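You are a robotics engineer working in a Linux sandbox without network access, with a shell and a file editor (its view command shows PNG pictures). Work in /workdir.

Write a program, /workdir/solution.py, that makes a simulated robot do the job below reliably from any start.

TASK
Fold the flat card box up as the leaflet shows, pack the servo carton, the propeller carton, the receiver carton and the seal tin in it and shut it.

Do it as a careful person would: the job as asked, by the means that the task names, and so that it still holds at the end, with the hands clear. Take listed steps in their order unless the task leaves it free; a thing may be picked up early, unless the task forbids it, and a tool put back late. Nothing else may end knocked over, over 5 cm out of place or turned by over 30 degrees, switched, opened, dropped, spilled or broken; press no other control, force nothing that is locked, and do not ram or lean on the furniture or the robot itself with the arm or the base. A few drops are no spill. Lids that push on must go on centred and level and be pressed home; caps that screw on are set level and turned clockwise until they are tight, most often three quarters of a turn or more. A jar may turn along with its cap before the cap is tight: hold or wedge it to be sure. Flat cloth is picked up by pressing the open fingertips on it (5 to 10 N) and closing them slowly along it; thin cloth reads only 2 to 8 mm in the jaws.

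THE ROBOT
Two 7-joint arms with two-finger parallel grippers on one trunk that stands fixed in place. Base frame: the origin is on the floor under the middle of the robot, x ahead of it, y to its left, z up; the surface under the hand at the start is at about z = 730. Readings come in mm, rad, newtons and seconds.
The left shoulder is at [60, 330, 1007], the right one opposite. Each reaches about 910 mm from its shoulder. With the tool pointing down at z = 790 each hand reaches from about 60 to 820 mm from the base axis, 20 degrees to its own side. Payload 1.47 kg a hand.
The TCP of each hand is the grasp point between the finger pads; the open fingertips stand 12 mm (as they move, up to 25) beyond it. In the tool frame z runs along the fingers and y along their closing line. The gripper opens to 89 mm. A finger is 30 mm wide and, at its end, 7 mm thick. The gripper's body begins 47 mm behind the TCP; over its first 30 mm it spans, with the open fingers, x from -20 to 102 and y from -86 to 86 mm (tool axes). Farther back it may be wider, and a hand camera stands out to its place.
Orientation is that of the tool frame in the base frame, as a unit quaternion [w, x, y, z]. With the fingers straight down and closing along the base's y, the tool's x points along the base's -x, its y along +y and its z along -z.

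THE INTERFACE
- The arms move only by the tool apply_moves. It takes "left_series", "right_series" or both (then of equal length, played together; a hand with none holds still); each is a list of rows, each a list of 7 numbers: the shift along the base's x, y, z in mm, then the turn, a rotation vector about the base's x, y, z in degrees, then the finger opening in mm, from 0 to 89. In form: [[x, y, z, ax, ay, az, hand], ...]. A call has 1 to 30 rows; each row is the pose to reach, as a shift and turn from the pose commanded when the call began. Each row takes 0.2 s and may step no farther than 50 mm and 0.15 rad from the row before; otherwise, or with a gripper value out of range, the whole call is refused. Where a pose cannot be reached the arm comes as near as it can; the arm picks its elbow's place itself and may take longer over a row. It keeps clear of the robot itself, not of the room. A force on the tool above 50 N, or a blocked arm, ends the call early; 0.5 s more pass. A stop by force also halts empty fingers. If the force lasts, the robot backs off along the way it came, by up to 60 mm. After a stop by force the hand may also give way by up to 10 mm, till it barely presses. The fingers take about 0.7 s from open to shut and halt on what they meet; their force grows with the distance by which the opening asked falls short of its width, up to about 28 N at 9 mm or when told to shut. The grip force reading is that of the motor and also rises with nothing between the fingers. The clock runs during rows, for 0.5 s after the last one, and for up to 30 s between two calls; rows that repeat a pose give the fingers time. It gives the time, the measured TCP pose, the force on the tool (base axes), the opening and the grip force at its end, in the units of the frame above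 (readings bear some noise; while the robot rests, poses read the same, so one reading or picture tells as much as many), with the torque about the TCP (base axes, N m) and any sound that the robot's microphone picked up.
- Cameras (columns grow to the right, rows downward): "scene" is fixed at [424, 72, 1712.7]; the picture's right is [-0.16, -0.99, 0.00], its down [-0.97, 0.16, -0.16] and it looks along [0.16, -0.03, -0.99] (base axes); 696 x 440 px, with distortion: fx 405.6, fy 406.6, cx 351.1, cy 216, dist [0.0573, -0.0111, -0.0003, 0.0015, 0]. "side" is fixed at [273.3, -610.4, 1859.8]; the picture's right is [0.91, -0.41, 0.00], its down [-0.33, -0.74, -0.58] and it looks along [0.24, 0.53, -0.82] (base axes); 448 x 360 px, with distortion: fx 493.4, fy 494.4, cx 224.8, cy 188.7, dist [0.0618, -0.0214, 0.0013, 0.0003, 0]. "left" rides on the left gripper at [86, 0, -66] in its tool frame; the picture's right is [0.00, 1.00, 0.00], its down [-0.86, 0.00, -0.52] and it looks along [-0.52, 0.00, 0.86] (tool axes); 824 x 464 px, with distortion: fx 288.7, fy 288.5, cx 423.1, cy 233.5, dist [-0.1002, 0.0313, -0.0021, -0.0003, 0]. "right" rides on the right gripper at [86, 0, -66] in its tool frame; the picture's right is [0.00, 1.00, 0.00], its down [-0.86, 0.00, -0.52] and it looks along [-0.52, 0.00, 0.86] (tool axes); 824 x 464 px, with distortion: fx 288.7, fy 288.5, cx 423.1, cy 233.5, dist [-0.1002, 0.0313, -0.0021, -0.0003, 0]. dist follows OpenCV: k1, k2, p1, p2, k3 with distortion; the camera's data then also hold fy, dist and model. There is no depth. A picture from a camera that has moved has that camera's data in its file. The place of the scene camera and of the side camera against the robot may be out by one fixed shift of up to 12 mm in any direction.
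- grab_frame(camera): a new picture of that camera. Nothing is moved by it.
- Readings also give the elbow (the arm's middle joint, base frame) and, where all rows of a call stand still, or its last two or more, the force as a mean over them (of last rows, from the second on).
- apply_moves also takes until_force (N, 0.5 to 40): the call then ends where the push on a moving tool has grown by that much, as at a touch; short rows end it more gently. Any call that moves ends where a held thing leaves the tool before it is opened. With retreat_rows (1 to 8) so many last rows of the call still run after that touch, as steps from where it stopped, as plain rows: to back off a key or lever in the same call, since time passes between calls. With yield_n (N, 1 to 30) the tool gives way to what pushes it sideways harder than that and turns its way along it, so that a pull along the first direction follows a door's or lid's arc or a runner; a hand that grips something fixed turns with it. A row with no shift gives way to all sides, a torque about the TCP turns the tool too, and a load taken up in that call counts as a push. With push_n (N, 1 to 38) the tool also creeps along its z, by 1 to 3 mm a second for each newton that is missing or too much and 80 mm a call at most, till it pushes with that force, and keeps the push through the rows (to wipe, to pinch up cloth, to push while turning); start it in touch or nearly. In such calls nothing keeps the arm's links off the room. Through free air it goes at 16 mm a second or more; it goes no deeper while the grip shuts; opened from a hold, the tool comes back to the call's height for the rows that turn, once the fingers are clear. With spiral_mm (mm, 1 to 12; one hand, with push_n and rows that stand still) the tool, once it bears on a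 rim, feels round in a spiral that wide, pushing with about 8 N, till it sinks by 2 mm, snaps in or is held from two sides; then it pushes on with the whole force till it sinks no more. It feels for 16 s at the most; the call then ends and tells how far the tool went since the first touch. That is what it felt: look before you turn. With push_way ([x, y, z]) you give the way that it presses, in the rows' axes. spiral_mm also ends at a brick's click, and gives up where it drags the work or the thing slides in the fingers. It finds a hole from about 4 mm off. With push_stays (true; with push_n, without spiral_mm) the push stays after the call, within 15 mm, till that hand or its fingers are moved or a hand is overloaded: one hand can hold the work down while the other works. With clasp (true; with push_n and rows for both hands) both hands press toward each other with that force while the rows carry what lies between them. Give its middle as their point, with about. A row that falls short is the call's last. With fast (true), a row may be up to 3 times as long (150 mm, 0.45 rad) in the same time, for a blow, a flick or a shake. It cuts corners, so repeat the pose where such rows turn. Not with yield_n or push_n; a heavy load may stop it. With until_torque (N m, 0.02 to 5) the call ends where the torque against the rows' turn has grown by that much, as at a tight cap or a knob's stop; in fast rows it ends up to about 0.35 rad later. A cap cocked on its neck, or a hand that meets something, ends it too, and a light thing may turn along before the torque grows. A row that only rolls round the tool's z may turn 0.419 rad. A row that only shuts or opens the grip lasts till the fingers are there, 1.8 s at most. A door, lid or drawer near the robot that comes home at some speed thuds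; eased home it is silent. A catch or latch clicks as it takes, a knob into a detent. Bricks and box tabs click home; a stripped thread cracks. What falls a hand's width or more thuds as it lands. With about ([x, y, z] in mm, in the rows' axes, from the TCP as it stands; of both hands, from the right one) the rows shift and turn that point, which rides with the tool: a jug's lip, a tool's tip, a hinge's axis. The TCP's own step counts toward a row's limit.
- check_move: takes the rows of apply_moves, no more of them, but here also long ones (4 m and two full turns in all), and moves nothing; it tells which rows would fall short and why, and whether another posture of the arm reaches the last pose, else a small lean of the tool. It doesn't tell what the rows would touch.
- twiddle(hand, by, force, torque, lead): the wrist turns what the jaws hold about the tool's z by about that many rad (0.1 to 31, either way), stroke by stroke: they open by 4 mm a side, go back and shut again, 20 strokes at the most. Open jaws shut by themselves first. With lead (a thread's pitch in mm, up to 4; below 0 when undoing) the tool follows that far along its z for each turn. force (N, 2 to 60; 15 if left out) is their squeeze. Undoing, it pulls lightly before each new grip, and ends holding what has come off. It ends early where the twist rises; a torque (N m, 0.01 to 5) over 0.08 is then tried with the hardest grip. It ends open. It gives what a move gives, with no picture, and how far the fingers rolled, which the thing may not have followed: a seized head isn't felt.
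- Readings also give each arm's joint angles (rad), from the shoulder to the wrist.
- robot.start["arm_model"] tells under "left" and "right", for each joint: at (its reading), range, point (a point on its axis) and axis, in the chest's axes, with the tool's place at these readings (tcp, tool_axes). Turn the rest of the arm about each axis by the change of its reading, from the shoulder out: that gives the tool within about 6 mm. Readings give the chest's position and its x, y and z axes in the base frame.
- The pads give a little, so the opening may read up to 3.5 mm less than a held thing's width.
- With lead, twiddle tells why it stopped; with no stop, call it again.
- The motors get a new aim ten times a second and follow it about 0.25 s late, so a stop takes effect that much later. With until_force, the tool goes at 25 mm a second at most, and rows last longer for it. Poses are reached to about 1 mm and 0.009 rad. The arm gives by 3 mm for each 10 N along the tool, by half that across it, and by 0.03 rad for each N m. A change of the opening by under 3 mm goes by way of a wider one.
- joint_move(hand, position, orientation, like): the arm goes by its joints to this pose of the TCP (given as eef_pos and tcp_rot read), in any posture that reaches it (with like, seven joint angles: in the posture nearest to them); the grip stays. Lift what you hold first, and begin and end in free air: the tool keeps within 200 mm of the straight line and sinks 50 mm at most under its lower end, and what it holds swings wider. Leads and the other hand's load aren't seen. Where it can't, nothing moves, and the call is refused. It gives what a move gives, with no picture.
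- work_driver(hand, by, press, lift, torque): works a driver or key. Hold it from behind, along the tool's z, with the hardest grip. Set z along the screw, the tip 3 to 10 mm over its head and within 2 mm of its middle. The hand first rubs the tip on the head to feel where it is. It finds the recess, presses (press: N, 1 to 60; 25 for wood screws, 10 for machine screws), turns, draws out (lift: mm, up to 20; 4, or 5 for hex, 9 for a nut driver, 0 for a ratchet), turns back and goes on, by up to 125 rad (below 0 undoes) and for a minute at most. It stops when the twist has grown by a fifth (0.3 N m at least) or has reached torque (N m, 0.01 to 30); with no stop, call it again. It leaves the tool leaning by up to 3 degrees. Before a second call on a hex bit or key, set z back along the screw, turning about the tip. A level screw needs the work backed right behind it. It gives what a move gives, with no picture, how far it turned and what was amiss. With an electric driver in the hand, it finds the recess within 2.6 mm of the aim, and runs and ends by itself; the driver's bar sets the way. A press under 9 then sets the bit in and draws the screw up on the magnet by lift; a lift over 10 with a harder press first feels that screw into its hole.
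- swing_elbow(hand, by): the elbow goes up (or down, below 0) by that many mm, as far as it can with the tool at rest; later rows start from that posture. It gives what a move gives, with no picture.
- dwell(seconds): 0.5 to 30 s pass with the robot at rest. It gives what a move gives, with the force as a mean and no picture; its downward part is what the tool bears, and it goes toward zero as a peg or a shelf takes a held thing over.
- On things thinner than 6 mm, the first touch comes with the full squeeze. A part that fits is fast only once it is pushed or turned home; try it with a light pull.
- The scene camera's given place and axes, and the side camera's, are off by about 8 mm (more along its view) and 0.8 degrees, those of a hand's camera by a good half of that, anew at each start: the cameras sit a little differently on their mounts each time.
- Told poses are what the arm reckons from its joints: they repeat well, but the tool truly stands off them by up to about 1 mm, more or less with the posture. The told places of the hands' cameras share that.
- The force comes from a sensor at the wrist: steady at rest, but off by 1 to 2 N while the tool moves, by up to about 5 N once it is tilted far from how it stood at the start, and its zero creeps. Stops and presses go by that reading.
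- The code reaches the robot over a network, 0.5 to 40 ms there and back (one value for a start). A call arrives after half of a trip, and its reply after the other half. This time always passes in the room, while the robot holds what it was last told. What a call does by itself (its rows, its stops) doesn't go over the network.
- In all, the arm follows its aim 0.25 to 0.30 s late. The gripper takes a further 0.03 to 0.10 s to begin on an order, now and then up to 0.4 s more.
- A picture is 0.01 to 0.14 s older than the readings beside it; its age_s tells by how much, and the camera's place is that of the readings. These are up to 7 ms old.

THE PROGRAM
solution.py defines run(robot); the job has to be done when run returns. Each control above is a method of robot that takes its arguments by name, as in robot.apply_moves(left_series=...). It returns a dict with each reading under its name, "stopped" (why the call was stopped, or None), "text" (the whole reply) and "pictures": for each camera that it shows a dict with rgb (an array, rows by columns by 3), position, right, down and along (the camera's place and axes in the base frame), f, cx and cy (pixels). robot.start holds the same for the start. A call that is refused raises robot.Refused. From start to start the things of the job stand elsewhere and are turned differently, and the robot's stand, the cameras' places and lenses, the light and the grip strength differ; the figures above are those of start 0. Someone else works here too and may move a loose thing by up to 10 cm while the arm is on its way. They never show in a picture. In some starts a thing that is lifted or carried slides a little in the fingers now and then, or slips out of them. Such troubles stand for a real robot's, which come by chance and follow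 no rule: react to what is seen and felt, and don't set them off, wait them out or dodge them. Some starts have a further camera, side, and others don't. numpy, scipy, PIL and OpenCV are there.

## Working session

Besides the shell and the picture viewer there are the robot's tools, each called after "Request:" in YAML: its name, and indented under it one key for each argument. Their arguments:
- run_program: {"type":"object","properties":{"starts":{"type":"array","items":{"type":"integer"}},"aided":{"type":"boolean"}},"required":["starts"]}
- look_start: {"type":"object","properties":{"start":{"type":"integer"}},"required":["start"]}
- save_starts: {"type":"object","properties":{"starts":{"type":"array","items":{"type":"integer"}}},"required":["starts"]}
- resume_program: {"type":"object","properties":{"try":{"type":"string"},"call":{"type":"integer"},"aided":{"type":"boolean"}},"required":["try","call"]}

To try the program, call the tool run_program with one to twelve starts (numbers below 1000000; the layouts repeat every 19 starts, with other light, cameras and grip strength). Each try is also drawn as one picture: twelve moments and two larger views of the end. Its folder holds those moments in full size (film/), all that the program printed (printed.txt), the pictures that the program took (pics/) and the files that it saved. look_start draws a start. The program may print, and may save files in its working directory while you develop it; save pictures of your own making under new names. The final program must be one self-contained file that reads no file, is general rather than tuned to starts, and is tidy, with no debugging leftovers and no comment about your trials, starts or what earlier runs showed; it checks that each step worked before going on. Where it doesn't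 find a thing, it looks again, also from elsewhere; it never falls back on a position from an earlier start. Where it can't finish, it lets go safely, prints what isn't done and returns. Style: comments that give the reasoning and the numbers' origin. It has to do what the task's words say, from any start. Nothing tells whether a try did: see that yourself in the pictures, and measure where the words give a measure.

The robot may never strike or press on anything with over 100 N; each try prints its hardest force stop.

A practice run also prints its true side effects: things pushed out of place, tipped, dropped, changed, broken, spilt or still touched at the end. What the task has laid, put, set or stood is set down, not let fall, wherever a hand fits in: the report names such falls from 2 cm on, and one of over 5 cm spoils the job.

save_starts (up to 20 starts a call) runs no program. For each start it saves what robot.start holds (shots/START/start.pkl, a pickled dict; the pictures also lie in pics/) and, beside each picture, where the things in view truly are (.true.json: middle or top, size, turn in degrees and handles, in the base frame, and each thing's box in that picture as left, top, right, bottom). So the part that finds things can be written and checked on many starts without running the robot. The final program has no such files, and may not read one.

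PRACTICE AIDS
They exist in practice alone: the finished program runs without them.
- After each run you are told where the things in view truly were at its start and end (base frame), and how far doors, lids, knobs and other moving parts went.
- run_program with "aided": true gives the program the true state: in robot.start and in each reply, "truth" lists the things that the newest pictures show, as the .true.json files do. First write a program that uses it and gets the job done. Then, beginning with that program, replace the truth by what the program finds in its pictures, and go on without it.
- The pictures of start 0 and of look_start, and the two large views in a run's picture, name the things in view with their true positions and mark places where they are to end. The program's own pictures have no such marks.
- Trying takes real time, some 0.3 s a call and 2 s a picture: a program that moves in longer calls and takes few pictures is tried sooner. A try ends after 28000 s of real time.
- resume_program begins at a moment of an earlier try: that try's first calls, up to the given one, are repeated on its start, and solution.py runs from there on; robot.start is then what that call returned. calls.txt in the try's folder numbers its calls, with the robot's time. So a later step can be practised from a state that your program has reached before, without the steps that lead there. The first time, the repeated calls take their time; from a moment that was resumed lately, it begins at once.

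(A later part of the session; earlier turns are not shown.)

View /workdir/packed.png

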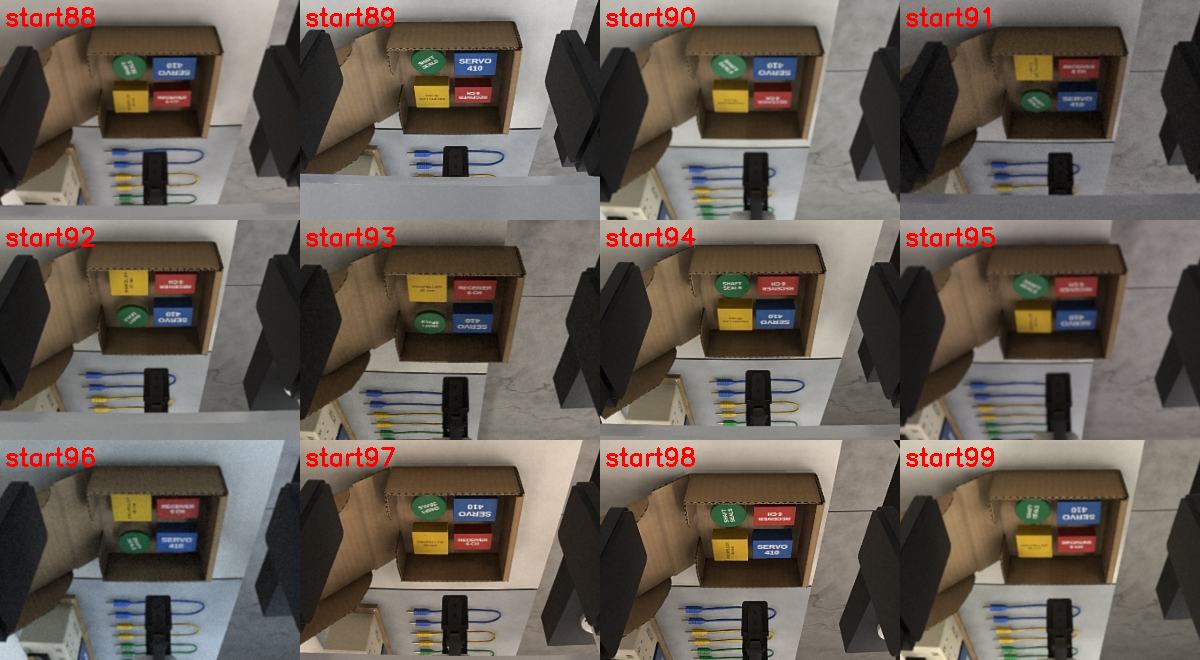

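```bash
cd /workdir && sed -n 1,480p solution.py
```

```text
"""Fold the flat card box, pack three cartons and a tin in it and shut it.

The leaflet's order is kept: sides up, ears in, front wall up, inner wall rolled
over till its tabs click, back wall up, lid wings and flap in, (pack), lid shut.

Card springs back, so a crease is bent well past its angle and held there. The box
weighs next to nothing, so one hand pins it to the table while the other folds.
A model of the hinged panels is fitted to the box's outline in the two hand cameras
before and after every step: that gives its place, and tells whether the step worked.

Units are mm, degrees and newtons. The box frame has its origin on the table under
the middle of the box's floor, x toward the lid, y to the left and z up.
"""
import re
from collections import namedtuple
from contextlib import suppress

import cv2
import numpy as np
from scipy.spatial.transform import Rotation

TABLE = 730.0
LEFT, RIGHT = 'left', 'right'
OTHER = {LEFT: RIGHT, RIGHT: LEFT}
SIGN = {LEFT: 1, RIGHT: -1}
UP = np.array([0.0, 0.0, 1.0])


class Failed(Exception):
    """A step cannot be done; the text says which."""


def vec(*values):
    return np.array(values, float)


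def cos_sin(degrees):
    return np.cos(np.radians(degrees)), np.sin(np.radians(degrees))


def heading(degrees):
    return vec(*cos_sin(degrees), 0)


def turn(axis, degrees):
    """A rotation matrix; with degrees = 1 the axis is a rotation vector in degrees."""
    return cv2.Rodrigues(np.radians(degrees) * np.asarray(axis, float))[0]


def wrap(angle, period=360):
    return (angle + period / 2) % period - period / 2


def steps(first, last, size):
    """Even steps of at most this size from first to last, both included."""
    return np.linspace(first, last, int(np.ceil(abs(last - first) / size - 1e-9)) + 1)


# ---------------------------------------------------------------- the things

def rectangle(x0, x1, y0, y1):
    return [(x0, y0), (x1, y0), (x1, y1), (x0, y1)]


# The blank's sizes are measured in close-up pictures of it. The card is 3 mm thick
# and bends about its middle. A panel has a parent, a point of its hinge, the heading
# in which it runs from the hinge, and convex outlines, all as it lies flat.
Panel = namedtuple('Panel', 'parent hinge heading outlines')
HALF_CARD, FLOOR = 1.5, 3.0
HALF_LENGTH, HALF_WIDTH = 76.5, 84.0
WALL, WALL_TOP, INNER_WALL, TAB = 48.3, 6.7, 44.6, 3.0
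LID_LENGTH = 142.8
PANELS = {
    # The tray is the floor with what hangs on it; it can tip about the back crease.
    'tray': Panel(None, (76.5, 0), 180, [rectangle(-76.5, 76.5, -84, 84)]),
    'front wall': Panel('tray', (-76.5, 0), 180, [rectangle(-124.7, -76.5, -85.8, 85.8)]),
    'wall top': Panel('front wall', (-124.7, 0), 180, [rectangle(-131.4, -124.7, -81.5, 81.5)]),
    'inner wall': Panel('wall top', (-131.4, 0), 180, [
        rectangle(-176, -131.4, -78.5, 78.5),
        rectangle(-179, -170, 29, 63.5), rectangle(-179, -170, -63.5, -29)]),
    'back wall': Panel(None, (76.5, 0), 0, [rectangle(76.5, 124.9, -85, 85)]),
    'lid': Panel('back wall', (124.9, 0), 0, [rectangle(124.9, 267.7, -81, 81)]),
    'flap': Panel('lid', (267.7, 0), 0, [[(267.7, -75.5), (307.5, -64), (307.5, 64), (267.7, 75.5)]]),
}
for _side, _s in SIGN.items():
    PANELS[_side + ' side'] = Panel('tray', (0, 84 * _s), 90 * _s, [rectangle(-73.3, 73.3, 84 * _s, 132.4 * _s)])
    for _name, _parent, _hinge, _heading, _outline in (
            ('front ear', _side + ' side', (-73.3, 0), 180,
             [(-73.3, 87.5), (-131.5, 87.5), (-131.5, 121), (-112, 131), (-73.3, 131)]),
            ('back ear', _side + ' side', (73.3, 0), 0,
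             [(73.3, 87.5), (128, 87.5), (128, 121), (109, 131), (73.3, 131)]),
            ('wing', 'lid', (0, 79.5 * _s), 90 * _s,
             [(131, 79.5), (131, 85), (146, 101), (172, 119), (246, 119), (261, 81)])):
        PANELS[f'{_side} {_name}'] = Panel(_parent, _hinge, _heading, [[(x, y * _s) for x, y in _outline]])


def prism(outline, low, high):
    """The outline's corners at two heights, the lower ones first."""
    return np.array([(x, y, z) for z in (low, high) for x, y in outline], float)


# The cut edge of the card is nearly black, so only its upper half shows as card.
PRISMS = {name: [prism(o, HALF_CARD, 2 * HALF_CARD) for o in panel.outlines] for name, panel in PANELS.items()}


class Placed:
    """Something that stands on the table at place = (x, y, yaw)."""
    place = None

    @property
    def axes(self):
        return turn(UP, self.place[2])

    def to_base(self, points):
        return np.asarray(points, float) @ self.axes.T + vec(self.place[0], self.place[1], TABLE)

    def to_own(self, points):
        return (np.asarray(points, float) - vec(self.place[0], self.place[1], TABLE)) @ self.axes

    def distance(self, other):
        return np.linalg.norm(self.place[:2] - other.place[:2])


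class Box(Placed):
    """The blank, with each crease bent inward by its angle."""

    def __init__(self, place, angles=None):
        self.place = vec(*place)
        self.angles = dict(angles or dict.fromkeys(PANELS, 0.0))

    def frames(self):
        """For each panel the turn and shift that take it from flat to where it is."""
        frames = {None: (np.eye(3), np.zeros(3))}
        for name, panel in PANELS.items():
            axes, shift = frames[panel.parent]
            hinge = vec(*panel.hinge, HALF_CARD)
            fold = turn(heading(panel.heading - 90), self.angles[name])
            frames[name] = axes @ fold, shift + axes @ (hinge - fold @ hinge)
        return frames

    def pieces(self):
        """The corners of its convex parts, in the base frame."""
        frames = self.frames()
        return [self.to_base(p @ frames[name][0].T + frames[name][1]) for name in PANELS for p in PRISMS[name]]


# A colour is (log R/G, log B/G) with the table taken for white, as read from the
# pictures; that holds under any light and colour cast.
CARD_COLOUR = (0.16, -0.235)

# Sizes are measured like the blank's; of the tin only the lid is green. A thing is packed
# with its length along the box, at (x, y) or (x, -y), which leaves a finger room on both sides.
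Kind = namedtuple('Kind', 'length width height coloured_from colour slot')
KINDS = {
    'servo carton': Kind(54, 40, 20, 0, (-0.40, 0.50), (-28, 32)),
    'receiver carton': Kind(52, 34, 18, 0, (0.90, -0.04), (-28, 32)),
    'propeller carton': Kind(48, 48, 19, 0, (0.19, -1.10), (31, 35)),
    'seal tin': Kind(45, 45, 19, 14, (-0.65, -0.35), (31, 35)),
}


class Item(Placed):
    """A carton or the tin; level is the height of its underside over the table."""

    def __init__(self, name, place, level=0.0):
        self.name, self.kind, self.place, self.level = name, KINDS[name], vec(*place), level
        self.round = name == 'seal tin'

    def outline(self):
        a, b = self.kind.length / 2, self.kind.width / 2
        if self.round:
            return [tuple(a * heading(t)[:2]) for t in range(0, 360, 20)]
        return rectangle(-a, a, -b, b)

    def pieces(self):
        return [self.to_base(prism(self.outline(), self.level + self.kind.coloured_from, self.level + self.kind.height))]


# ---------------------------------------------------------------- seeing

class Plan:
    """A raster of the table as seen from above; rows run along x, columns along y."""

    def __init__(self, cell, x=(120, 960), y=(-520, 560)):
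        self.cell, self.origin = cell, vec(x[0], y[0])
        self.xy = np.stack(np.meshgrid(np.arange(*x, cell), np.arange(*y, cell), indexing='ij'), -1).astype(float)
        self.shape = self.xy.shape[:2]

    def draw(self, outlines):
        """The cells that the convex hulls of these point sets cover."""
        return draw_hulls([((np.asarray(o)[:, :2] - self.origin) / self.cell)[:, ::-1] for o in outlines], self.shape)


COARSE, FINE = Plan(4), Plan(2)


def draw_hulls(point_sets, shape):
    mask = np.zeros(shape, np.uint8)
    for points in point_sets:
        cv2.fillConvexPoly(mask, cv2.convexHull(np.round(np.clip(points, -9999, 9999) * 8).astype(np.int32)), 1, shift=3)
    return mask


def sample(layer, pixels):
    pixels = pixels.astype(np.float32)
    return cv2.remap(layer, pixels[..., 0], pixels[..., 1], cv2.INTER_LINEAR)


def disc(radius):
    return cv2.getStructuringElement(cv2.MORPH_ELLIPSE, (2 * radius + 1, 2 * radius + 1))


class View:
    """An undistorted picture. mount is the camera's error of place (mm) and of turn
    (degrees) in its own axes; white is the table's colour as this camera sees it."""

    def __init__(self, picture, mount=None, white=None):
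        self.focal = vec(picture['f'], picture.get('fy', picture['f']))
        self.centre = vec(picture['cx'], picture['cy'])
        self.position = vec(*picture['position'])
        self.axes = np.column_stack([picture['right'], picture['down'], picture['along']]).astype(float)
        self.mount = np.zeros(6) if mount is None else mount
        lens = np.array([[self.focal[0], 0, self.centre[0]], [0, self.focal[1], self.centre[1]], [0, 0, 1]])
        rgb = cv2.undistort(np.asarray(picture['rgb'], np.float32), lens, vec(*picture.get('dist', [0] * 5)))
        rgb = cv2.GaussianBlur(rgb, (0, 0), 0.8)
        self.shape = rgb.shape[:2]
        self.white = self.table_colour(rgb) if white is None else white
        self.rgb = rgb / self.white
        logs = np.log(self.rgb + 0.02)
        self.chroma = np.stack([logs[..., 0] - logs[..., 1], logs[..., 2] - logs[..., 1]], -1)
        self.chroma[(rgb.max(-1) > 252) & (rgb.min(-1) > 220)] = 0   # burnt-out table has lost its cast
        # The black fingers hide what is behind them; thin dark lines are edges, not fingers.
        dark = (self.rgb.max(-1) < 0.36) & (np.linalg.norm(self.chroma, axis=-1) < 0.25)
        dark = cv2.dilate(cv2.morphologyEx(dark.astype(np.uint8), cv2.MORPH_OPEN, disc(4)), disc(4))
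        self.open = (1 - dark).astype(np.float32)
        self.matches = {}

    def table_colour(self, rgb):
        """The table is the brightest large thing in the working area."""
        area = Plan(8, (250, 800), (-300, 300))
        colours = self.from_above(rgb, area).reshape(-1, 3)
        colours = colours[(colours.min(1) > 20) & (colours.max(1) < 252)]
        if len(colours) < 200:
            return np.full(3, max(np.percentile(rgb, 80), 1), np.float32)
        low, high = np.percentile(colours.min(1), [70, 92])
        return np.median(colours[(colours.min(1) >= low) & (colours.min(1) <= high)], 0)

    def project(self, points, mount=None):
        mount = self.mount if mount is None else mount
        seen = ((points - self.position) @ self.axes - mount[:3]) @ turn(mount[3:], 1)
        return seen[..., :2] / np.maximum(seen[..., 2:], 1) * self.focal + self.centre

    def from_above(self, layer, plan, height=0.0):
        """A layer of the picture as it falls on a plane at this height over the table."""
        points = np.concatenate([plan.xy, np.full((*plan.shape, 1), TABLE + height)], -1)
        return sample(layer, np.clip(self.project(points), -9999, 9999))

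    def match(self, colour):
        """0 for grey, 1 for this colour, in between where the two blur; 0 for other hues."""
        if colour not in self.matches:
            u, v = vec(*colour) / np.dot(colour, colour)
            along = self.chroma[..., 0] * u + self.chroma[..., 1] * v
            across = np.abs(self.chroma[..., 0] * v - self.chroma[..., 1] * u)
            same_hue = (across < 0.2 + 0.4 * along) & (along < 3)
            self.matches[colour] = (np.clip(along, 0, 1.2) * same_hue).astype(np.float32)
        return self.matches[colour]

    def evidence(self, colour):
        """+1 where the colour is, -1 where it is not, 0 where the view is blocked."""
        return np.clip(3 * self.match(colour) - 1.5, -1, 1) * self.open


def agreement(views, evidence, thing):
    """How well the thing's drawn shape covers its colour, in pixels."""
    pieces = thing.pieces()
    return sum(cv2.mean(e, m)[0] * cv2.countNonZero(m) for e, m in
               zip(evidence, (draw_hulls([v.project(p) for p in pieces], v.shape) for v in views)))


def find_edges(view, colour, pieces, reach):
    """Walks along the outline of the projected pieces and looks across it, this many
    pixels either way, for the edge of the colour. For each point looked at it gives the
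    two corners it lies between, their weights, the normal and the distance to the edge
    (nan if there is none)."""
    corners = np.vstack(pieces)
    ends, weights, normals, first = [], [], [], 0
    for piece in pieces:
        hull = cv2.convexHull(piece.astype(np.float32), returnPoints=False)[:, 0] + first
        first += len(piece)
        for i, j in zip(hull, np.roll(hull, -1)):
            run = corners[j] - corners[i]
            length = np.linalg.norm(run)
            count = min(int(length / 4 + 0.5), 200)
            for share in (np.arange(count) + 0.5) / max(count, 1):
                ends.append((i, j))
                weights.append((1 - share, share))
                normals.append((run[1] / length, -run[0] / length))
    ends, weights, normals = np.array(ends, int).reshape(-1, 2), vec(*weights).reshape(-1, 2), vec(*normals).reshape(-1, 2)
    if not len(ends):
        return ends, weights, normals, np.zeros(0)
    points = (corners[ends] * weights[..., None]).sum(1)
    across = np.arange(-reach - 4, reach + 5)
    lines = points[:, None] + across[None, :, None] * normals[:, None]
    drawn = sample(draw_hulls(pieces, view.shape).astype(np.float32), lines)
    profile, seen = sample(view.match(colour), lines), sample(view.open, lines)
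    usable = (drawn[:, (across >= 2) & (across <= 6)].max(1) < 0.5) & (seen[:, np.abs(across) <= 4].min(1) > 0.9)
    windows = np.lib.stride_tricks.sliding_window_view(profile, 9, axis=1)
    drop = windows[..., 1:4].mean(-1) - windows[..., 5:8].mean(-1)
    drop *= np.lib.stride_tricks.sliding_window_view(seen, 9, axis=1).min(-1) > 0.9
    best = np.argmax(drop - 0.01 * np.abs(across[4:-4]), 1)
    rows = np.arange(len(best))
    window = windows[rows, best]
    inside, outside = window[:, :2].mean(1), window[:, -2:].mean(1)
    fine = np.clip((window[:, 1:-1] - outside[:, None]) / np.maximum(inside - outside, 0.2)[:, None], 0, 1).sum(1) - 3.5
    distance = np.where(drop[rows, best] > 0.4, best - reach + fine, np.nan)
    return ends[usable], weights[usable], normals[usable], distance[usable]


def fit_outline(views, colour, model, guess, spread, reaches):
    """Moves the model's figures from the guess (good to about spread) till its outline
    lies on the colour's edges. model(figures) gives the projected pieces for each view.
    Returns the figures and the share of the outline that then lies on an edge."""
    figures, spread = vec(*guess), vec(*spread)
    for reach in (*reaches, None):
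        projected = model(figures)
        edges = [find_edges(view, colour, pieces, reach or 3) for view, pieces in zip(views, projected)]
        distance = np.concatenate([e[3] for e in edges])
        found = np.isfinite(distance)
        if found.sum() < 8:
            return figures, 0.0
        if reach is None:
            return figures, np.mean(np.abs(np.where(found, distance, 9)) < 2)

        def offsets(projected):
            return np.concatenate([((np.vstack(pieces)[ends] * weights[..., None]).sum(1) * normals).sum(1)
                                   for pieces, (ends, weights, normals, _) in zip(projected, edges)])[found]

        here = offsets(projected)
        slopes = np.column_stack([(offsets(model(figures + 0.05 * unit)) - here) / 0.05 for unit in np.eye(len(figures))])
        change = np.zeros(len(figures))
        for _ in range(4):
            # Neighbouring points err alike, so each counts as if it were good to 2 px only.
            trust = 0.25 / (1 + ((distance[found] - slopes @ change) / max(1, reach / 3)) ** 2)
            change = np.linalg.solve(slopes.T * trust @ slopes + np.diag(spread ** -2),
                                     slopes.T * trust @ distance[found] + (guess - figures) / spread ** 2)
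        figures = figures + change


def locate_box(views, box, yaws):
    """Searches the whole table for the box in its present shape."""
    evidence = [view.from_above(view.evidence(CARD_COLOUR), COARSE) for view in views]
    around = Plan(COARSE.cell, (-400, 404), (-400, 404))
    best = -np.inf, None
    for yaw in yaws:
        pieces = Box((*box.place[:2], yaw), box.angles).pieces()
        score = 0
        for view, layer in zip(views, evidence):
            # Raised panels hide the table as a shadow cast from the camera would.
            eye = view.position
            shadow = [eye + (p - eye) * ((TABLE - eye[2]) / (p[:, 2:] - eye[2])) - vec(*box.place[:2], 0) for p in pieces]
            score = score + cv2.filter2D(layer, -1, around.draw(shadow).astype(np.float32), borderType=cv2.BORDER_CONSTANT)
        cell = np.unravel_index(np.argmax(score), score.shape)
        best = max(best, (score[cell], (*COARSE.xy[cell], yaw)), key=lambda b: b[0])
    return Box(best[1], box.angles)


def fit_box(views, box, reaches):
    """Refines the place, and the angles of the panels that are not flat."""
    names = [name for name in PANELS if box.angles[name]]

    def shaped(figures):
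        return Box(figures[:3], {**box.angles, **dict(zip(names, figures[3:]))})

    def model(figures):
        pieces = shaped(figures).pieces()
        return [[view.project(p) for p in pieces] for view in views]

    figures, quality = fit_outline(views, CARD_COLOUR, model, [*box.place, *(box.angles[n] for n in names)],
                                   [20, 20, 8] + [3] * len(names), reaches)
    return shaped(figures), quality


def best_shape(views, box, shapes):
    """The box with that one of the given sets of angles which covers the card best."""
    evidence = [view.evidence(CARD_COLOUR) for view in views]
    return max((Box(box.place, {**box.angles, **shape}) for shape in shapes), key=lambda b: agreement(views, evidence, b))


def calibrate(views, hands, box):
    """The hand cameras sit some 5 mm and 0.5 degrees off their told places. Pictures of
    the flat blank with the hands turned different ways tell those errors from its place."""
    slots = [slice(3, 9) if hand == LEFT else slice(9, 15) for hand in hands]

    def model(figures):
        pieces = Box(figures[:3]).pieces()
        return [[view.project(p, figures[slot]) for p in pieces] for view, slot in zip(views, slots)]

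    figures, quality = fit_outline(views, CARD_COLOUR, model, [*box.place] + [0] * 12,
                                   [20, 20, 8] + 2 * [4, 4, 4, 0.6, 0.6, 0.6], (16, 12, 8, 5, 3, 3))
    return Box(figures[:3]), {LEFT: figures[3:9], RIGHT: figures[9:15]}, quality


def fit_item(view, item):
    """Refines the place of a thing that is known to about 12 pixels."""
    def model(figures):
        return [[view.project(p) for p in Item(item.name, figures, item.level).pieces()]]

    figures, quality = fit_outline([view], item.kind.colour, model, item.place, [20, 20, 20], (12, 8, 5, 3, 3))
    return Item(item.name, figures, item.level), quality


def find_item(view, name):
    """Tries every patch of the thing's colour and about its size; None if none fits."""
    kind = KINDS[name]
    layer = view.from_above(view.match(kind.colour), FINE, kind.height) > 0.5
    # Closing fills in the print; opening drops the test leads, which are as coloured.
    layer = cv2.morphologyEx(cv2.morphologyEx(layer.astype(np.uint8), cv2.MORPH_CLOSE, disc(2)), cv2.MORPH_OPEN, disc(3))
    _, _, stats, middles = cv2.connectedComponentsWithStats(layer)
    evidence = [view.evidence(kind.colour)]
    best = 0.7, None   # the least share of its outline that has to lie on an edge
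    for area, middle in zip(stats[1:, cv2.CC_STAT_AREA] * FINE.cell ** 2, middles[1:]):
        if not 0.45 < area / (kind.length * kind.width) < 2.5:
            continue
        xy = FINE.origin + middle[::-1] * FINE.cell
        # The patch takes in the sides that face the camera, which draws its middle that way.
        xy = xy + (xy - view.position[:2]) * (kind.height - kind.coloured_from) / 2 / (view.position[2] - TABLE)
        item = max((Item(name, (*xy, yaw)) for yaw in range(-90, 90, 10)), key=lambda i: agreement([view], evidence, i))
        item, quality = fit_item(view, item)
        best = max(best, (quality, item), key=lambda b: b[0])
    return best[1]


def bare_table(view):
    """Cells that show something plain, grey and about as bright as the table."""
    plain = (np.linalg.norm(view.chroma, axis=-1) < 0.12) & (view.rgb.min(-1) > 0.68)
    return view.from_above(plain.astype(np.float32), COARSE) > 0.5


def table_edge(views):
    """The x of the table's near edge. The floor can be nearly as bright as the table, so
    this looks for the longest step up in brightness that has even grey behind it."""
    plan, lengths = Plan(2, (150, 420), (-400, 450)), 0
    for view in views:
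        light = view.from_above(view.rgb.min(-1), plan)
        grey = view.from_above(np.linalg.norm(view.chroma, axis=-1), plan) < 0.2
        near, far, beyond = light[:-12], light[4:-8], light[12:]   # 0, 8 and 24 mm along x
        step = grey[:-12] & grey[4:-8] & (near > 0.02) & (near < 0.9 * far) & (far > 0.7) & (np.abs(beyond - far) < 0.05)
        lengths = lengths + step.sum(1)
    return plan.xy[np.argmax(lengths), 0, 0]


# ---------------------------------------------------------------- the arms

Pose = namedtuple('Pose', 'position axes opening')
SHOULDER = {LEFT: vec(60, 330), RIGHT: vec(60, -330)}
OPEN = 89
# The pads are 30 mm wide and 6.5 mm thick, with a round end. From 8 mm above the end
# a bar 16 mm wide backs each pad, which makes a finger 12.5 mm thick.
PAD_HALF, PAD, PAD_END, BAR_HALF, FINGER = 15.0, 6.5, 3.25, 8.0, 12.5
# The wrist can be 695 mm from the shoulder, seen from above, with the fingers on the table.
REACH, HAND_LENGTH = 695.0, 230.0


def tip_length(opening):
    """How far the fingertips stand beyond the TCP: they swing on links 54.7 mm long."""
    return np.sqrt(54.7 ** 2 - (opening / 2 - 9.5) ** 2) - 29.5


def finger_reach(cosine, sine):
    """How far the shut fingers stand out in the direction (cosine, sine) of tool x and y."""
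    return max(PAD_HALF * abs(cosine) + PAD * abs(sine), BAR_HALF * abs(cosine) + FINGER * abs(sine))


def hand_axes(camera, lean=0.0, toward=None):
    """Fingers down, the hand's camera on the side with this heading, and the wrist
    leaning toward another heading, or else toward the camera."""
    toward = camera if toward is None else toward
    return turn(heading(toward + 90), lean) @ turn(UP, camera) @ np.diag([1.0, -1.0, -1.0])
```

```bash
cd /workdir && sed -n 480,1000p solution.py
```

```text
def camera_heading(axes):
    return np.degrees(np.arctan2(axes[1, 0], axes[0, 0]))


def tip_pose(point, axes, opening=0.0, touch=(0, 0, 0)):
    """The pose that puts a spot of the fingers (tool x, tool y, height over the tips) on the point."""
    return Pose(point - axes @ vec(touch[0], touch[1], tip_length(opening) - touch[2]), axes, opening)


def shifted(pose, shift):
    return pose._replace(position=pose.position + shift)


def bearing(hand, position):
    return np.degrees(np.arctan2(*(position[:2] - SHOULDER[hand])[::-1]))


def rotation_vector(axes, start):
    return Rotation.from_matrix(axes @ start.T).as_rotvec(degrees=True)


def hand_clearance(pose, points):
    """The least distance from the points to the fingers, their links, the body and the camera."""
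    half, tip = pose.opening / 2, tip_length(pose.opening)
    # Half of the hand in tool axes, from the robot's data and its own pictures: pad, bar, links, body, wrist, camera.
    blocks = [((-PAD_HALF, half, tip - 46), (PAD_HALF, half + PAD, tip)),
              ((-BAR_HALF, half, tip - 46), (BAR_HALF, half + FINGER, tip - 8)),
              ((-20, 0, -47), (20, half + 40, tip - 42)),
              ((-40, 0, -80), (40, 60 + half * 0.65, -47)),
              ((-57, 0, -230), (50, 50, -80)),
              ((20, 0, -100), (112, 20, -62))]
    local = (points - pose.position) @ pose.axes
    local[:, 1] = np.abs(local[:, 1])
    return min(np.linalg.norm(np.maximum(np.maximum(vec(*low) - local, local - vec(*high)), 0), axis=1).min()
               for low, high in blocks) if len(points) else np.inf


class Arms:
    """Moves the hands to poses of the base frame, by keeping track of what is commanded."""

    def __init__(self, robot):
        self.robot, self.reading, self.heard = robot, robot.start, ''
        self.aim = {hand: self.measured(hand) for hand in SIGN}

    def measured(self, hand):
        w, x, y, z = self.reading[hand + '_tcp_rot']
        return Pose(vec(*self.reading[hand + '_eef_pos']), Rotation.from_quat([x, y, z, w]).as_matrix(), self.width(hand))

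    def width(self, hand):
        return float(self.reading[hand + '_gripper_width'])

    def force(self, hand):
        return vec(*self.reading.get(hand + '_mean force', self.reading[hand + '_contact_force']))

    def sync(self, hand):
        self.aim[hand] = self.measured(hand)._replace(opening=self.aim[hand].opening)

    def take(self, reading):
        self.reading = reading
        self.heard += str(reading.get('heard') or '')

    def wait(self, seconds):
        self.take(self.robot.dwell(seconds=seconds))

    def split(self, paths, step):
        """Rows of poses along the paths, within the limits of 50 mm and 8.6 degrees a row."""
        rows, last = [], {hand: self.aim[hand] for hand in paths}
        for poses in zip(*paths.values()):
            goal = dict(zip(paths, poses))
            turns = {h: rotation_vector(goal[h].axes, last[h].axes) for h in goal}
            count = max(int(np.ceil(max(np.linalg.norm(goal[h].position - last[h].position) / step,
                                        np.linalg.norm(turns[h]) / 7.5, 1))) for h in goal)
            for share in np.arange(1, count + 1) / count:
                rows.append({h: Pose(last[h].position + share * (goal[h].position - last[h].position),
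                                     turn(turns[h], share) @ last[h].axes,
                                     last[h].opening + share * (goal[h].opening - last[h].opening)) for h in goal})
            last = goal
        return rows

    def move(self, paths, step=40, hold=0, carrying=False, **options):
        """Plays a list of poses for each hand in paths, and stays for hold rows at the end.
        Returns whether a touch (until_force) ended it."""
        rows = self.split({hand: list(path) + [path[-1]] * hold for hand, path in paths.items()}, step)
        interruptions = 0
        while rows:
            # 22 rows cannot add up to half a turn, where a rotation vector would flip.
            batch, start = rows[:22], dict(self.aim)
            self.take(self.robot.apply_moves(**options, **{hand + '_series': [
                [*map(float, row[hand].position - start[hand].position),
                 *map(float, rotation_vector(row[hand].axes, start[hand].axes)),
                 float(np.clip(row[hand].opening, 0, OPEN))] for row in batch] for hand in paths}))
            stopped = self.reading['stopped'] or ''
            short = ' '.join(str(v) for k, v in self.reading.items() if 'out of reach' in k)
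            number = re.search(r'row (\d+)', stopped or short)
            done = min(int(number.group(1)), len(batch)) if number else len(batch)
            self.aim.update(batch[done - 1])
            if "row's line" in stopped:
                for hand in paths:
                    self.aim[hand] = self.nearest_on_path(hand, [start[hand]] + [row[hand] for row in batch[:done]])
                return True
            rows = rows[done:]
            if stopped or short:
                interruptions += 1
                # A degree of turn counts as the 2.5 mm that it makes half way up the hand.
                missed = max(max(np.linalg.norm(self.measured(h).position - self.aim[h].position),
                                 2.5 * np.linalg.norm(rotation_vector(self.measured(h).axes, self.aim[h].axes))) for h in paths)
                for hand in paths:
                    self.sync(hand)
                # Card that was only pressed or pushed counts as held, and its parting ends a call too.
                harmless = 'held thing left' in stopped and not carrying
                if (stopped and not harmless) or (not stopped and missed > 20) or interruptions > 10:
                    raise Failed(stopped or 'an arm fell short: ' + short)
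                rows = self.split({h: [row[h] for row in rows or batch[-1:] * harmless] for h in paths}, step)
        return False

    def nearest_on_path(self, hand, path):
        """After a touch the commanded pose lies on the rows' line, as far as the tool got."""
        here = self.measured(hand).position
        points = [b._replace(position=a.position + share * (b.position - a.position))
                  for a, b in zip(path, path[1:]) for share in np.linspace(0, 1, 41)]
        return min(points, key=lambda p: np.linalg.norm(p.position - here))

    def go(self, hand, *poses, **options):
        return self.move({hand: poses}, **options)

    def grip(self, hand, opening):
        self.go(hand, self.aim[hand]._replace(opening=opening), hold=3)

    def travel(self, goals, height=0.0, **options):
        """Through free air: straight up till the tips are this high over the table, across
        and straight down. Then the commanded poses are set to the measured ones, which
        takes out the arm's sag from the moves that follow."""
        def raised(pose):
            return shifted(pose, UP * max(0, TABLE + height + tip_length(pose.opening) - pose.position[2]))

        starts = {hand: raised(self.aim[hand]) for hand in goals}
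        if any(starts[h].position[2] > self.aim[h].position[2] + 1 for h in goals):
            self.move({hand: [starts[hand]] for hand in goals}, **options)
        self.move({hand: self.swing(hand, starts[hand], raised(goal)) + [raised(goal), goal]
                   for hand, goal in goals.items()}, hold=1, **options)
        for hand in goals:
            self.sync(hand)

    @staticmethod
    def swing(hand, start, goal):
        """Poses from start to goal that turn the way round in which the camera never
        points at the shoulder: the last joint ends there."""
        ends = []
        for pose in (start, goal):
            sine = np.cross(pose.axes[:, 2], UP)
            lean = sine * np.degrees(1 / np.sinc(np.arccos(np.clip(-pose.axes[2, 2], -1, 1)) / np.pi))
            ahead = bearing(hand, pose.position)
            camera = ahead + wrap(camera_heading(turn(lean, -1) @ pose.axes) - ahead)
            ends.append(vec(*pose.position, *lean, camera, pose.opening))
        return [Pose(v[:3], turn(v[3:6], 1) @ hand_axes(v[6]), v[7]) for v in np.linspace(*ends, 4)[1:]]

    def elbow_up(self, hand, pose):
        """Goes to the pose with the elbow straight over the arm. In that posture the last
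        joint alone turns the hand, and has the most room both ways."""
        ahead = bearing(hand, pose.position)
        roll = wrap(ahead - camera_heading(pose.axes))
        first, last = (-SIGN[hand] * np.radians([ahead, roll])).tolist()   # the left arm is a mirror image
        x, y, z, w = Rotation.from_matrix(pose.axes).as_quat().tolist()
        # The joints between those two are about as in an arm that reaches down to the table.
        with suppress(self.robot.Refused):   # then nothing has moved, and rows will do
            self.take(self.robot.joint_move(hand=hand, position=pose.position.tolist(), orientation=[w, x, y, z],
                                            like=[first, 0.1, 0, 1.9, 0, 1.1, last]))
        self.sync(hand)

    def centre_elbows(self):
        """Leaning a hand makes its elbow drift sideways, into the other arm's room. With the
        hands upright in free air, this puts back an elbow that is over 40 mm off."""
        for hand in SIGN:
            across = heading(bearing(hand, self.aim[hand].position) + 90)[:2]
            if abs(across @ (vec(*self.reading[hand + '_elbow'][:2]) - SHOULDER[hand])) > 40:
                self.elbow_up(hand, self.aim[hand])


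# ---------------------------------------------------------------- the job

LOOK_HEIGHT = 200.0   # of the fingertips: over all of the box in any shape, and it fills the picture
GOOD_FIT = 0.75       # share of an outline that must lie on an edge in the pictures
TRIES = 4
# Shapes of the front wall: on its way up, and rolled over the ears, which pulls the sides square.
CURLED = [{'front wall': wall, 'wall top': top, 'inner wall': inner}
          for wall in range(0, 76, 10) for top in range(0, 91, 30) for inner in (0, 30, 60)]
ROLLED = {name: 90 for name in PANELS if 'side' in name or 'front' in name or name in ('wall top', 'inner wall')}
PINCH_Y = -25.0       # the right hand pinches the front wall off its middle, which leaves room for the left
LOW, OVER_WALL = 28.0, 64.0   # how high a thing is carried: over the others (20 mm), over a wall (50 mm)
LANE = -215.0         # the hand's camera swings 112 mm round, and the right wing stands at y = -85
TOUCHING = 200.0      # the cost of a grasp that has no room
# axes are the hand's in the thing's frame, lift is the tips' height over its underside, and
# packs tells whether the thing can go into its slot in this grasp.
Grasp = namedtuple('Grasp', 'cost item axes width opening lift packs')


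class Job:
    def __init__(self, robot):
        self.robot, self.arms = robot, Arms(robot)
        self.mounts, self.whites = {}, {}          # of the hand cameras; see View
        self.box = self.free_table = None
        self.places = self.station = None          # where the box is worked on, and where it belongs now
        self.items, self.loose = {}, list(KINDS)   # the things as last seen, and the names of those not packed

    # ------------------------------------------------------------ looking

    def at(self, point, axes, opening=0.0, touch=(0, 0, 0)):
        """tip_pose in the box frame."""
        return tip_pose(self.box.to_base(point), self.box.axes @ axes, opening, touch)

    def tip(self, hand, touch=(0, 0, 0)):
        """Where that spot of the fingers is now, in the box frame."""
        pose = self.arms.measured(hand)
        return self.box.to_own(pose.position + pose.axes @ vec(touch[0], touch[1], tip_length(self.arms.aim[hand].opening)))

    def view(self, camera):
        picture = self.robot.grab_frame(camera=camera)['pictures'][camera]
        return View(picture, self.mounts.get(camera), self.whites.get(camera))

    def lookout(self, hand, x=0.0, camera=90, y=150):
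        """Beside the box, camera outermost, so that each hand sees the far wall against the table."""
        x, y, _ = self.box.to_base((x, SIGN[hand] * y, 0))
        # Beyond x = 560 an arm is stretched at this height.
        return tip_pose(vec(min(x, 560), y, TABLE + LOOK_HEIGHT), hand_axes(SIGN[hand] * camera), OPEN)

    def look(self, shapes=({},), x=0.0):
        """Finds the box's place and angles, from up to three pairs of viewpoints about its point x.
        shapes lists the angles that the last step may have left."""
        for shift, camera in ((0, 90), (60, 60), (-40, 30)):
            self.arms.travel({hand: self.lookout(hand, x + shift, camera) for hand in SIGN}, LOOK_HEIGHT)
            self.arms.centre_elbows()
            views = [self.view(hand) for hand in SIGN]
            box = self.box
            for search in (False, True):
                if search:   # it is not where it was: someone or something has moved it
                    box = locate_box(views, best_shape(views, box, shapes), box.place[2] + steps(-60, 60, 4))
                for reaches in ((12, 8, 5), (5, 3, 3)):
                    box, quality = fit_box(views, best_shape(views, box, shapes), reaches)
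                if quality > GOOD_FIT:
                    moved = box.distance(self.box)
                    self.box = box
                    if moved < 40 or not search:   # else it is looked at again from its new place
                        self.notice_items(views[1])
                        return
                    break
        if quality <= GOOD_FIT:
            raise Failed('the box is not to be seen in any shape that it should have')

    def notice_items(self, view):
        """Notes the loose things that this view shows to have been moved (by 10 cm at most)."""
        for name in self.loose:
            item = find_item(view, name)
            if item and 10 < item.distance(self.items[name]) < 130:
                self.items[name] = item

    def check_place(self, hand, shapes=({},)):
        """A look with one hand's camera, as it stands, just before the box is touched."""
        views = [self.view(hand)]
        box, quality = fit_box(views, best_shape(views, self.box, shapes), (10, 6, 3, 3))
        # The hands hide much of the outline now, so less of it is asked for.
        if quality < 0.5 or box.distance(self.box) > 15:
            raise Failed('the box has moved')
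        self.box.place = box.place

    def survey(self):
        """Finds the blank, calibrates the hand cameras on it, and finds the table's edge."""
        pictures = self.robot.start['pictures']
        views = [View(pictures[camera]) for camera in (LEFT, RIGHT, 'scene')]
        self.box = locate_box(views, Box((*views[2].position[:2], 0)), range(-180, 180, 5))
        # The hand that has to go outward goes first, and so makes way for the other.
        for hand in sorted(SIGN, key=lambda h: -SIGN[h] * (self.lookout(h).position - self.arms.aim[h].position)[1]):
            self.arms.elbow_up(hand, shifted(self.lookout(hand, y=190), 40 * UP))
        for _ in range(TRIES):
            views, hands = [], []
            for x, camera, y, rise in ((0, 90, 190, 40), (60, 0, 130, 30), (30, 90, 150, -20)):
                self.arms.travel({hand: shifted(self.lookout(hand, x, camera, y), rise * UP) for hand in SIGN})
                views += [self.view(hand) for hand in SIGN]
                hands += list(SIGN)
            box = locate_box(views, self.box, range(-180, 180, 4))
            self.box, mounts, quality = calibrate(views, hands, box)
            if quality > GOOD_FIT:
                self.mounts = mounts
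                self.whites = {hand: np.median([v.white for v, h in zip(views, hands) if h == hand], 0) for hand in SIGN}
                break
        else:
            raise Failed('the flat box is not to be found')
        view, edge = self.find_items(KINDS), table_edge(views)
        self.free_table = bare_table(view) & (COARSE.xy[..., 0] > edge)
        self.plan_places(edge)

    def find_items(self, names):
        """The things lie to the right of the box. Looks there with the camera turned that
        way, then from other places till all are found. Returns the first view."""
        first, missing = None, list(names)
        beside = self.box.place[1] - 220
        for x, y, camera in ((520, beside, 90), (420, beside - 60, 150), (560, beside - 100, 0),
                             (520, beside - 150, 90), (480, beside + 60, -80)):
            self.arms.travel({RIGHT: tip_pose(vec(x, y, TABLE + 250), hand_axes(camera), OPEN)}, LOOK_HEIGHT)
            view = self.view(RIGHT)
            first = first or view
            for name in list(missing):
                item = find_item(view, name)
                if item:
                    self.items[name] = item
                    missing.remove(name)
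            if not missing:
                return first
        raise Failed('not found: ' + ', '.join(missing))

    def plan_places(self, edge):
        """Chooses where the box is folded, creased and shut, so that both arms reach all of it."""
        # The front hook needs the inner wall, 179 mm ahead, on the table, and its hand clear of
        # the other shoulder. The flap's hook, 330 mm behind, needs the box as near as it can stand.
        tray_x, lid_x = max(455, edge + 195), max(370, edge + 65)
        # To the left stand other things, so the blank (132 mm to each side) takes no more room there than
        # it had. The right hand has to reach the right back ear, at (117, -84), and the right wing, at (200, -50).
        leftmost = np.vstack(self.box.pieces())[:, 1].max()
        y = min(self.box.place[1], leftmost - 137,
                SHOULDER[RIGHT][1] + np.sqrt(REACH ** 2 - (tray_x + 117 - SHOULDER[RIGHT][0]) ** 2) + 84,
                SHOULDER[RIGHT][1] + np.sqrt((REACH + 20) ** 2 - (lid_x + 200 - SHOULDER[RIGHT][0]) ** 2) + 50)
        # For shutting, the right hand works under the left arm unless the box is near the middle.
        self.places = {'tray': vec(tray_x, y, 0), 'lid': vec(lid_x, y, 0), 'shut': vec(max(425, edge + 110), min(y, 110), 0)}

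    # ------------------------------------------------------------ moving the small things

    def obstacles(self, item):
        """Points on the edges of the box and of the other things near this one. The hand comes
        from above, so what lies under such a point is closed to it as well."""
        loops = [other.pieces()[0][len(other.outline()):] for name, other in self.items.items() if name != item.name]
        loops += [piece[len(piece) // 2:] for piece in self.box.pieces()]
        points = np.vstack([np.linspace(a, b, 2 + int(np.linalg.norm(b - a) / 6))
                            for loop in loops for a, b in zip(loop, np.roll(loop, -1, 0))])
        points = points[np.linalg.norm(points[:, :2] - item.place[:2], axis=1) < 220]
        points = np.vstack([points - depth * UP for depth in range(0, 180, 20)])
        return points[points[:, 2] > TABLE + 5]

    def grasp_pose(self, grasp, item, opening, rise=0.0):
        """The TCP's height does not change as the fingers shut, though the tips' does."""
        tips = item.to_base((0, 0, item.level + grasp.lift + rise))
        return tip_pose(tips, item.axes @ grasp.axes, grasp.width)._replace(opening=opening)

    def plan_grasp(self, item):
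        """The best way to take it: the hand clear of everything, upright if that is possible,
        and across its width, since only so can it be packed."""
        obstacles, kind, grasps = self.obstacles(item), item.kind, []
        for camera in range(0, 360, 15 if item.round else 90):
            askew = abs(wrap(camera + item.place[2] - bearing(RIGHT, item.place)))
            width = kind.length if camera % 180 else kind.width
            for lean in range(0, 51, 10):   # away from the camera, which would come down on the table
                wrist = item.to_base(-HAND_LENGTH * cos_sin(lean)[1] * heading(camera))
                # The last joint ends at 175 degrees, and a lean uses up some of that.
                if askew > (115 if lean else 155) or np.linalg.norm(wrist[:2] - SHOULDER[RIGHT]) > REACH:
                    continue
                for spare in (22, 15, 9):   # of the opening over the width
                    # The tips stay 6 mm over the table, the lower corner of leaning ones 4.5 mm.
                    grasp = Grasp(0, item, hand_axes(camera, -lean), width, width + spare,
                                  max(6, 4.5 + PAD_HALF * cos_sin(lean)[1]), lean == 0 and width == kind.width)
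                    clear = hand_clearance(self.grasp_pose(grasp, item, grasp.opening), obstacles)
                    # Room (8 mm is plenty) counts most, then sparing a second grasp, then comfort.
                    cost = 12 * max(0, 8 - clear) + 30 * (not grasp.packs) + lean + askew / 20 - spare / 3
                    grasps.append(grasp._replace(cost=cost + TOUCHING * (clear < 0.5)))
        if not grasps:
            raise Failed(f'the {item.name} is out of reach')
        return min(grasps, key=lambda g: g.cost)

    def pick(self, name):
        """Takes a thing after a close look, and returns the grasp. It may have been moved
        since it was seen, so the look is repeated till it lies where the hand is aimed."""
        for _ in range(TRIES):
            item = self.items[name]
            grasp = self.plan_grasp(item)
            self.arms.travel({RIGHT: self.grasp_pose(grasp, item, grasp.opening, 50)}, LOOK_HEIGHT)
            view = self.view(RIGHT)
            seen, quality = fit_item(view, item)
            if quality < 0.6:
                seen = find_item(view, name)
            if seen is None:
                self.find_items([name])
                continue
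            self.items[name] = seen
            if item.round:
                seen.place[2] = item.place[2]
            if seen.distance(item) < 8 and abs(seen.place[2] - item.place[2]) < 10:
                break
        else:
            raise Failed(f'the {name} does not lie still')
        self.arms.go(RIGHT, self.grasp_pose(grasp, seen, grasp.opening, 25), step=12)
        if self.arms.go(RIGHT, self.grasp_pose(grasp, seen, grasp.opening), step=5, hold=1, until_force=6):
            raise Failed(f'the fingers came down on something at the {name}')
        self.arms.grip(RIGHT, 0)
        if abs(self.arms.width(RIGHT) - grasp.width + 1) > 3.5:   # the pads give, so it reads a little less
            self.arms.grip(RIGHT, grasp.opening)
            raise Failed(f'the fingers did not shut on the {name}')
        held, quality = fit_item(self.view(RIGHT), seen)
        if quality < 0.3 or held.distance(seen) > 8:   # the slots have 8 mm to spare
            self.arms.grip(RIGHT, grasp.opening)
            raise Failed(f'the {name} is not held by its middle')
        return grasp._replace(item=seen)

    def carry(self, grasp, *poses):
        """Moves the right hand, and checks that the thing is still in it."""
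        self.arms.go(RIGHT, *poses, step=30, hold=1, carrying=True)
        if self.arms.width(RIGHT) < grasp.width - 5:
            raise Failed(f'the {grasp.item.name} slipped out')

    def bring(self, grasp, goal):
        """Carries the thing till it is over the goal: low, so that a slip does no harm, and by
        way of a lane beside the box, where the turning hand cannot meet the lid."""
        x, y, _ = self.box.to_own(grasp.item.to_base((0, 0, 0)))
        near_wall = max(abs(x), abs(y)) < 135
        start = self.grasp_pose(grasp, grasp.item, 0, OVER_WALL if near_wall else LOW)
        lane = shifted(start, vec(0, min(0, LANE - y), 0))
        self.carry(grasp, start, start, lane, *self.arms.swing(RIGHT, lane, self.grasp_pose(grasp, goal, 0, LOW)))

    def put(self, grasp, goal):
        """From above the goal: down till it touches, since it may have slid in the fingers; let go, and up."""
        self.carry(grasp, self.grasp_pose(grasp, goal, 0, LOW - 3))
        self.arms.go(RIGHT, self.grasp_pose(grasp, goal, 0, -6), step=3, until_force=3, carrying=True)
        self.arms.grip(RIGHT, grasp.width + 7)
        self.arms.go(RIGHT, self.grasp_pose(grasp, goal, grasp.width + 7, 70), step=15)
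        self.items[goal.name] = goal

    def work_area(self):
        """The cells where the box and the fingers will go: the blank's outline, with 70 mm more
        ahead for the front hook, 27 mm behind for the flap's and 18 mm to the sides."""
        area = COARSE.draw([np.vstack([Box(self.places[key]).to_base(prism(rectangle(-250, 335, -150, 150), 0, 0))
                                       for key in ('tray', 'lid')])])
        if self.station is None:   # the first side is folded where the box lies, and then it is slid
            swept = [p for place in np.linspace(self.box.place, self.places['tray'], 12) for p in Box(place).pieces()]
            swept.append(self.box.to_base(prism(rectangle(-15, 15, -172, -130), 0, 0)))
            area |= cv2.dilate(COARSE.draw(swept), disc(3))
        return area > 0

    def park(self, grasp):
        """Sets the held thing on the nearest bare spot that is out of the way and in easy reach."""
        item = grasp.item
        others = COARSE.draw([other.pieces()[0] for name, other in self.items.items() if name != item.name])
        room = cv2.distanceTransform((self.free_table & ~self.work_area()).astype(np.uint8), cv2.DIST_C, 3) * COARSE.cell
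        fingers = cv2.dilate(others, np.ones((19, 27), np.uint8)) == 0   # 36 mm along x, 52 mm along y
        good = fingers & (np.linalg.norm(COARSE.xy - SHOULDER[RIGHT], axis=-1) < REACH - 15) & (room > 20)
        if not good.any():
            raise Failed(f'there is no room to set the {item.name} aside')
        # room is the way to the nearest cell that is not free; with 40 mm any of the things lies wholly on free ones.
        cost = np.linalg.norm(COARSE.xy - item.place[:2], axis=-1) + 25 * np.maximum(0, 40 - room)
        xy = COARSE.xy[np.unravel_index(np.argmin(np.where(good, cost, np.inf)), COARSE.shape)]
        goal = Item(item.name, (*xy, -camera_heading(grasp.axes)))
        self.bring(grasp, goal)
        self.put(grasp, goal)

    def make_room(self):
        """Sets aside the loose things that lie in the work area."""
        for _ in range(3 * len(KINDS)):
            area = self.work_area()
            grasps = [self.plan_grasp(self.items[name]) for name in self.loose
                      if area[COARSE.draw(self.items[name].pieces()) > 0].any()]
            if not grasps:
                return
            try:
                self.park(self.pick(min(grasps, key=lambda g: g.cost).item.name))
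            except Failed as trouble:
                self.recover(trouble)
                self.find_items(self.loose)
        raise Failed('things lie in the way of the box')

    # ------------------------------------------------------------ steps that are checked

    def recover(self, trouble):
        print('Trying again:', trouble)
        self.let_go(str(trouble))

    def let_go(self, trouble):
        """Takes both hands up out of the way; the one that pins the box goes last."""
        for hand in sorted(SIGN, key=lambda h: self.arms.force(h)[2]):
            try:
                if 'would meet' in trouble:
                    self.arms.take(self.robot.swing_elbow(hand=hand, by=300))
                self.withdraw(hand)
            except (Failed, self.robot.Refused):
                print(f'The {hand} hand could not be drawn back.')

    def withdraw(self, hand):
        """Opens the fingers if they hold something, and backs a low hand out along them."""
        self.arms.sync(hand)
        pose = self.arms.aim[hand]
        width = self.arms.width(hand)
        if pose.opening < min(width - 2, 10):   # the fingers are shut on something
            if width > 30:   # a carton or the tin, which is set down first
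                self.arms.go(hand, shifted(pose, UP * (TABLE + tip_length(width) - pose.position[2])), step=4, until_force=3)
            self.arms.grip(hand, width + 12)
            pose = self.arms.aim[hand]
        if pose.position[2] < TABLE + 120:
            # A push that stayed has taken the commanded pose some 20 mm straight down. That is
            # undone first, or the leaning fingers would slide out sideways into what is under them.
            rise = 30 * (self.arms.force(hand)[2] > 5)
            pose = shifted(pose, rise * UP)
            self.arms.go(hand, pose, shifted(pose, (rise - 80) * pose.axes[:, 2]), step=15, hold=1)
            self.arms.sync(hand)

    def until(self, what, done, action, shapes=({},), x=0.0):
        """Does the action and looks, till the look shows that it is done."""
        for attempt in range(TRIES):
            if done():
                return
            try:
                self.make_room()
                action(attempt)
            except Failed as trouble:
                self.recover(trouble)
            self.look(shapes, x)
        if not done():
            raise Failed(what)

    def pin(self, hand, xy, camera, lean, opening=70):
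        """Presses the box on the table with the open fingertips' corners. The hand leans away
        from the work, and keeps pressing while the other one moves."""
        axes = hand_axes(camera, lean)

        def pose(depth):
            return self.at(vec(*xy, 3) + depth * axes[:, 2], axes, opening, (PAD_HALF, 0, 0))
```

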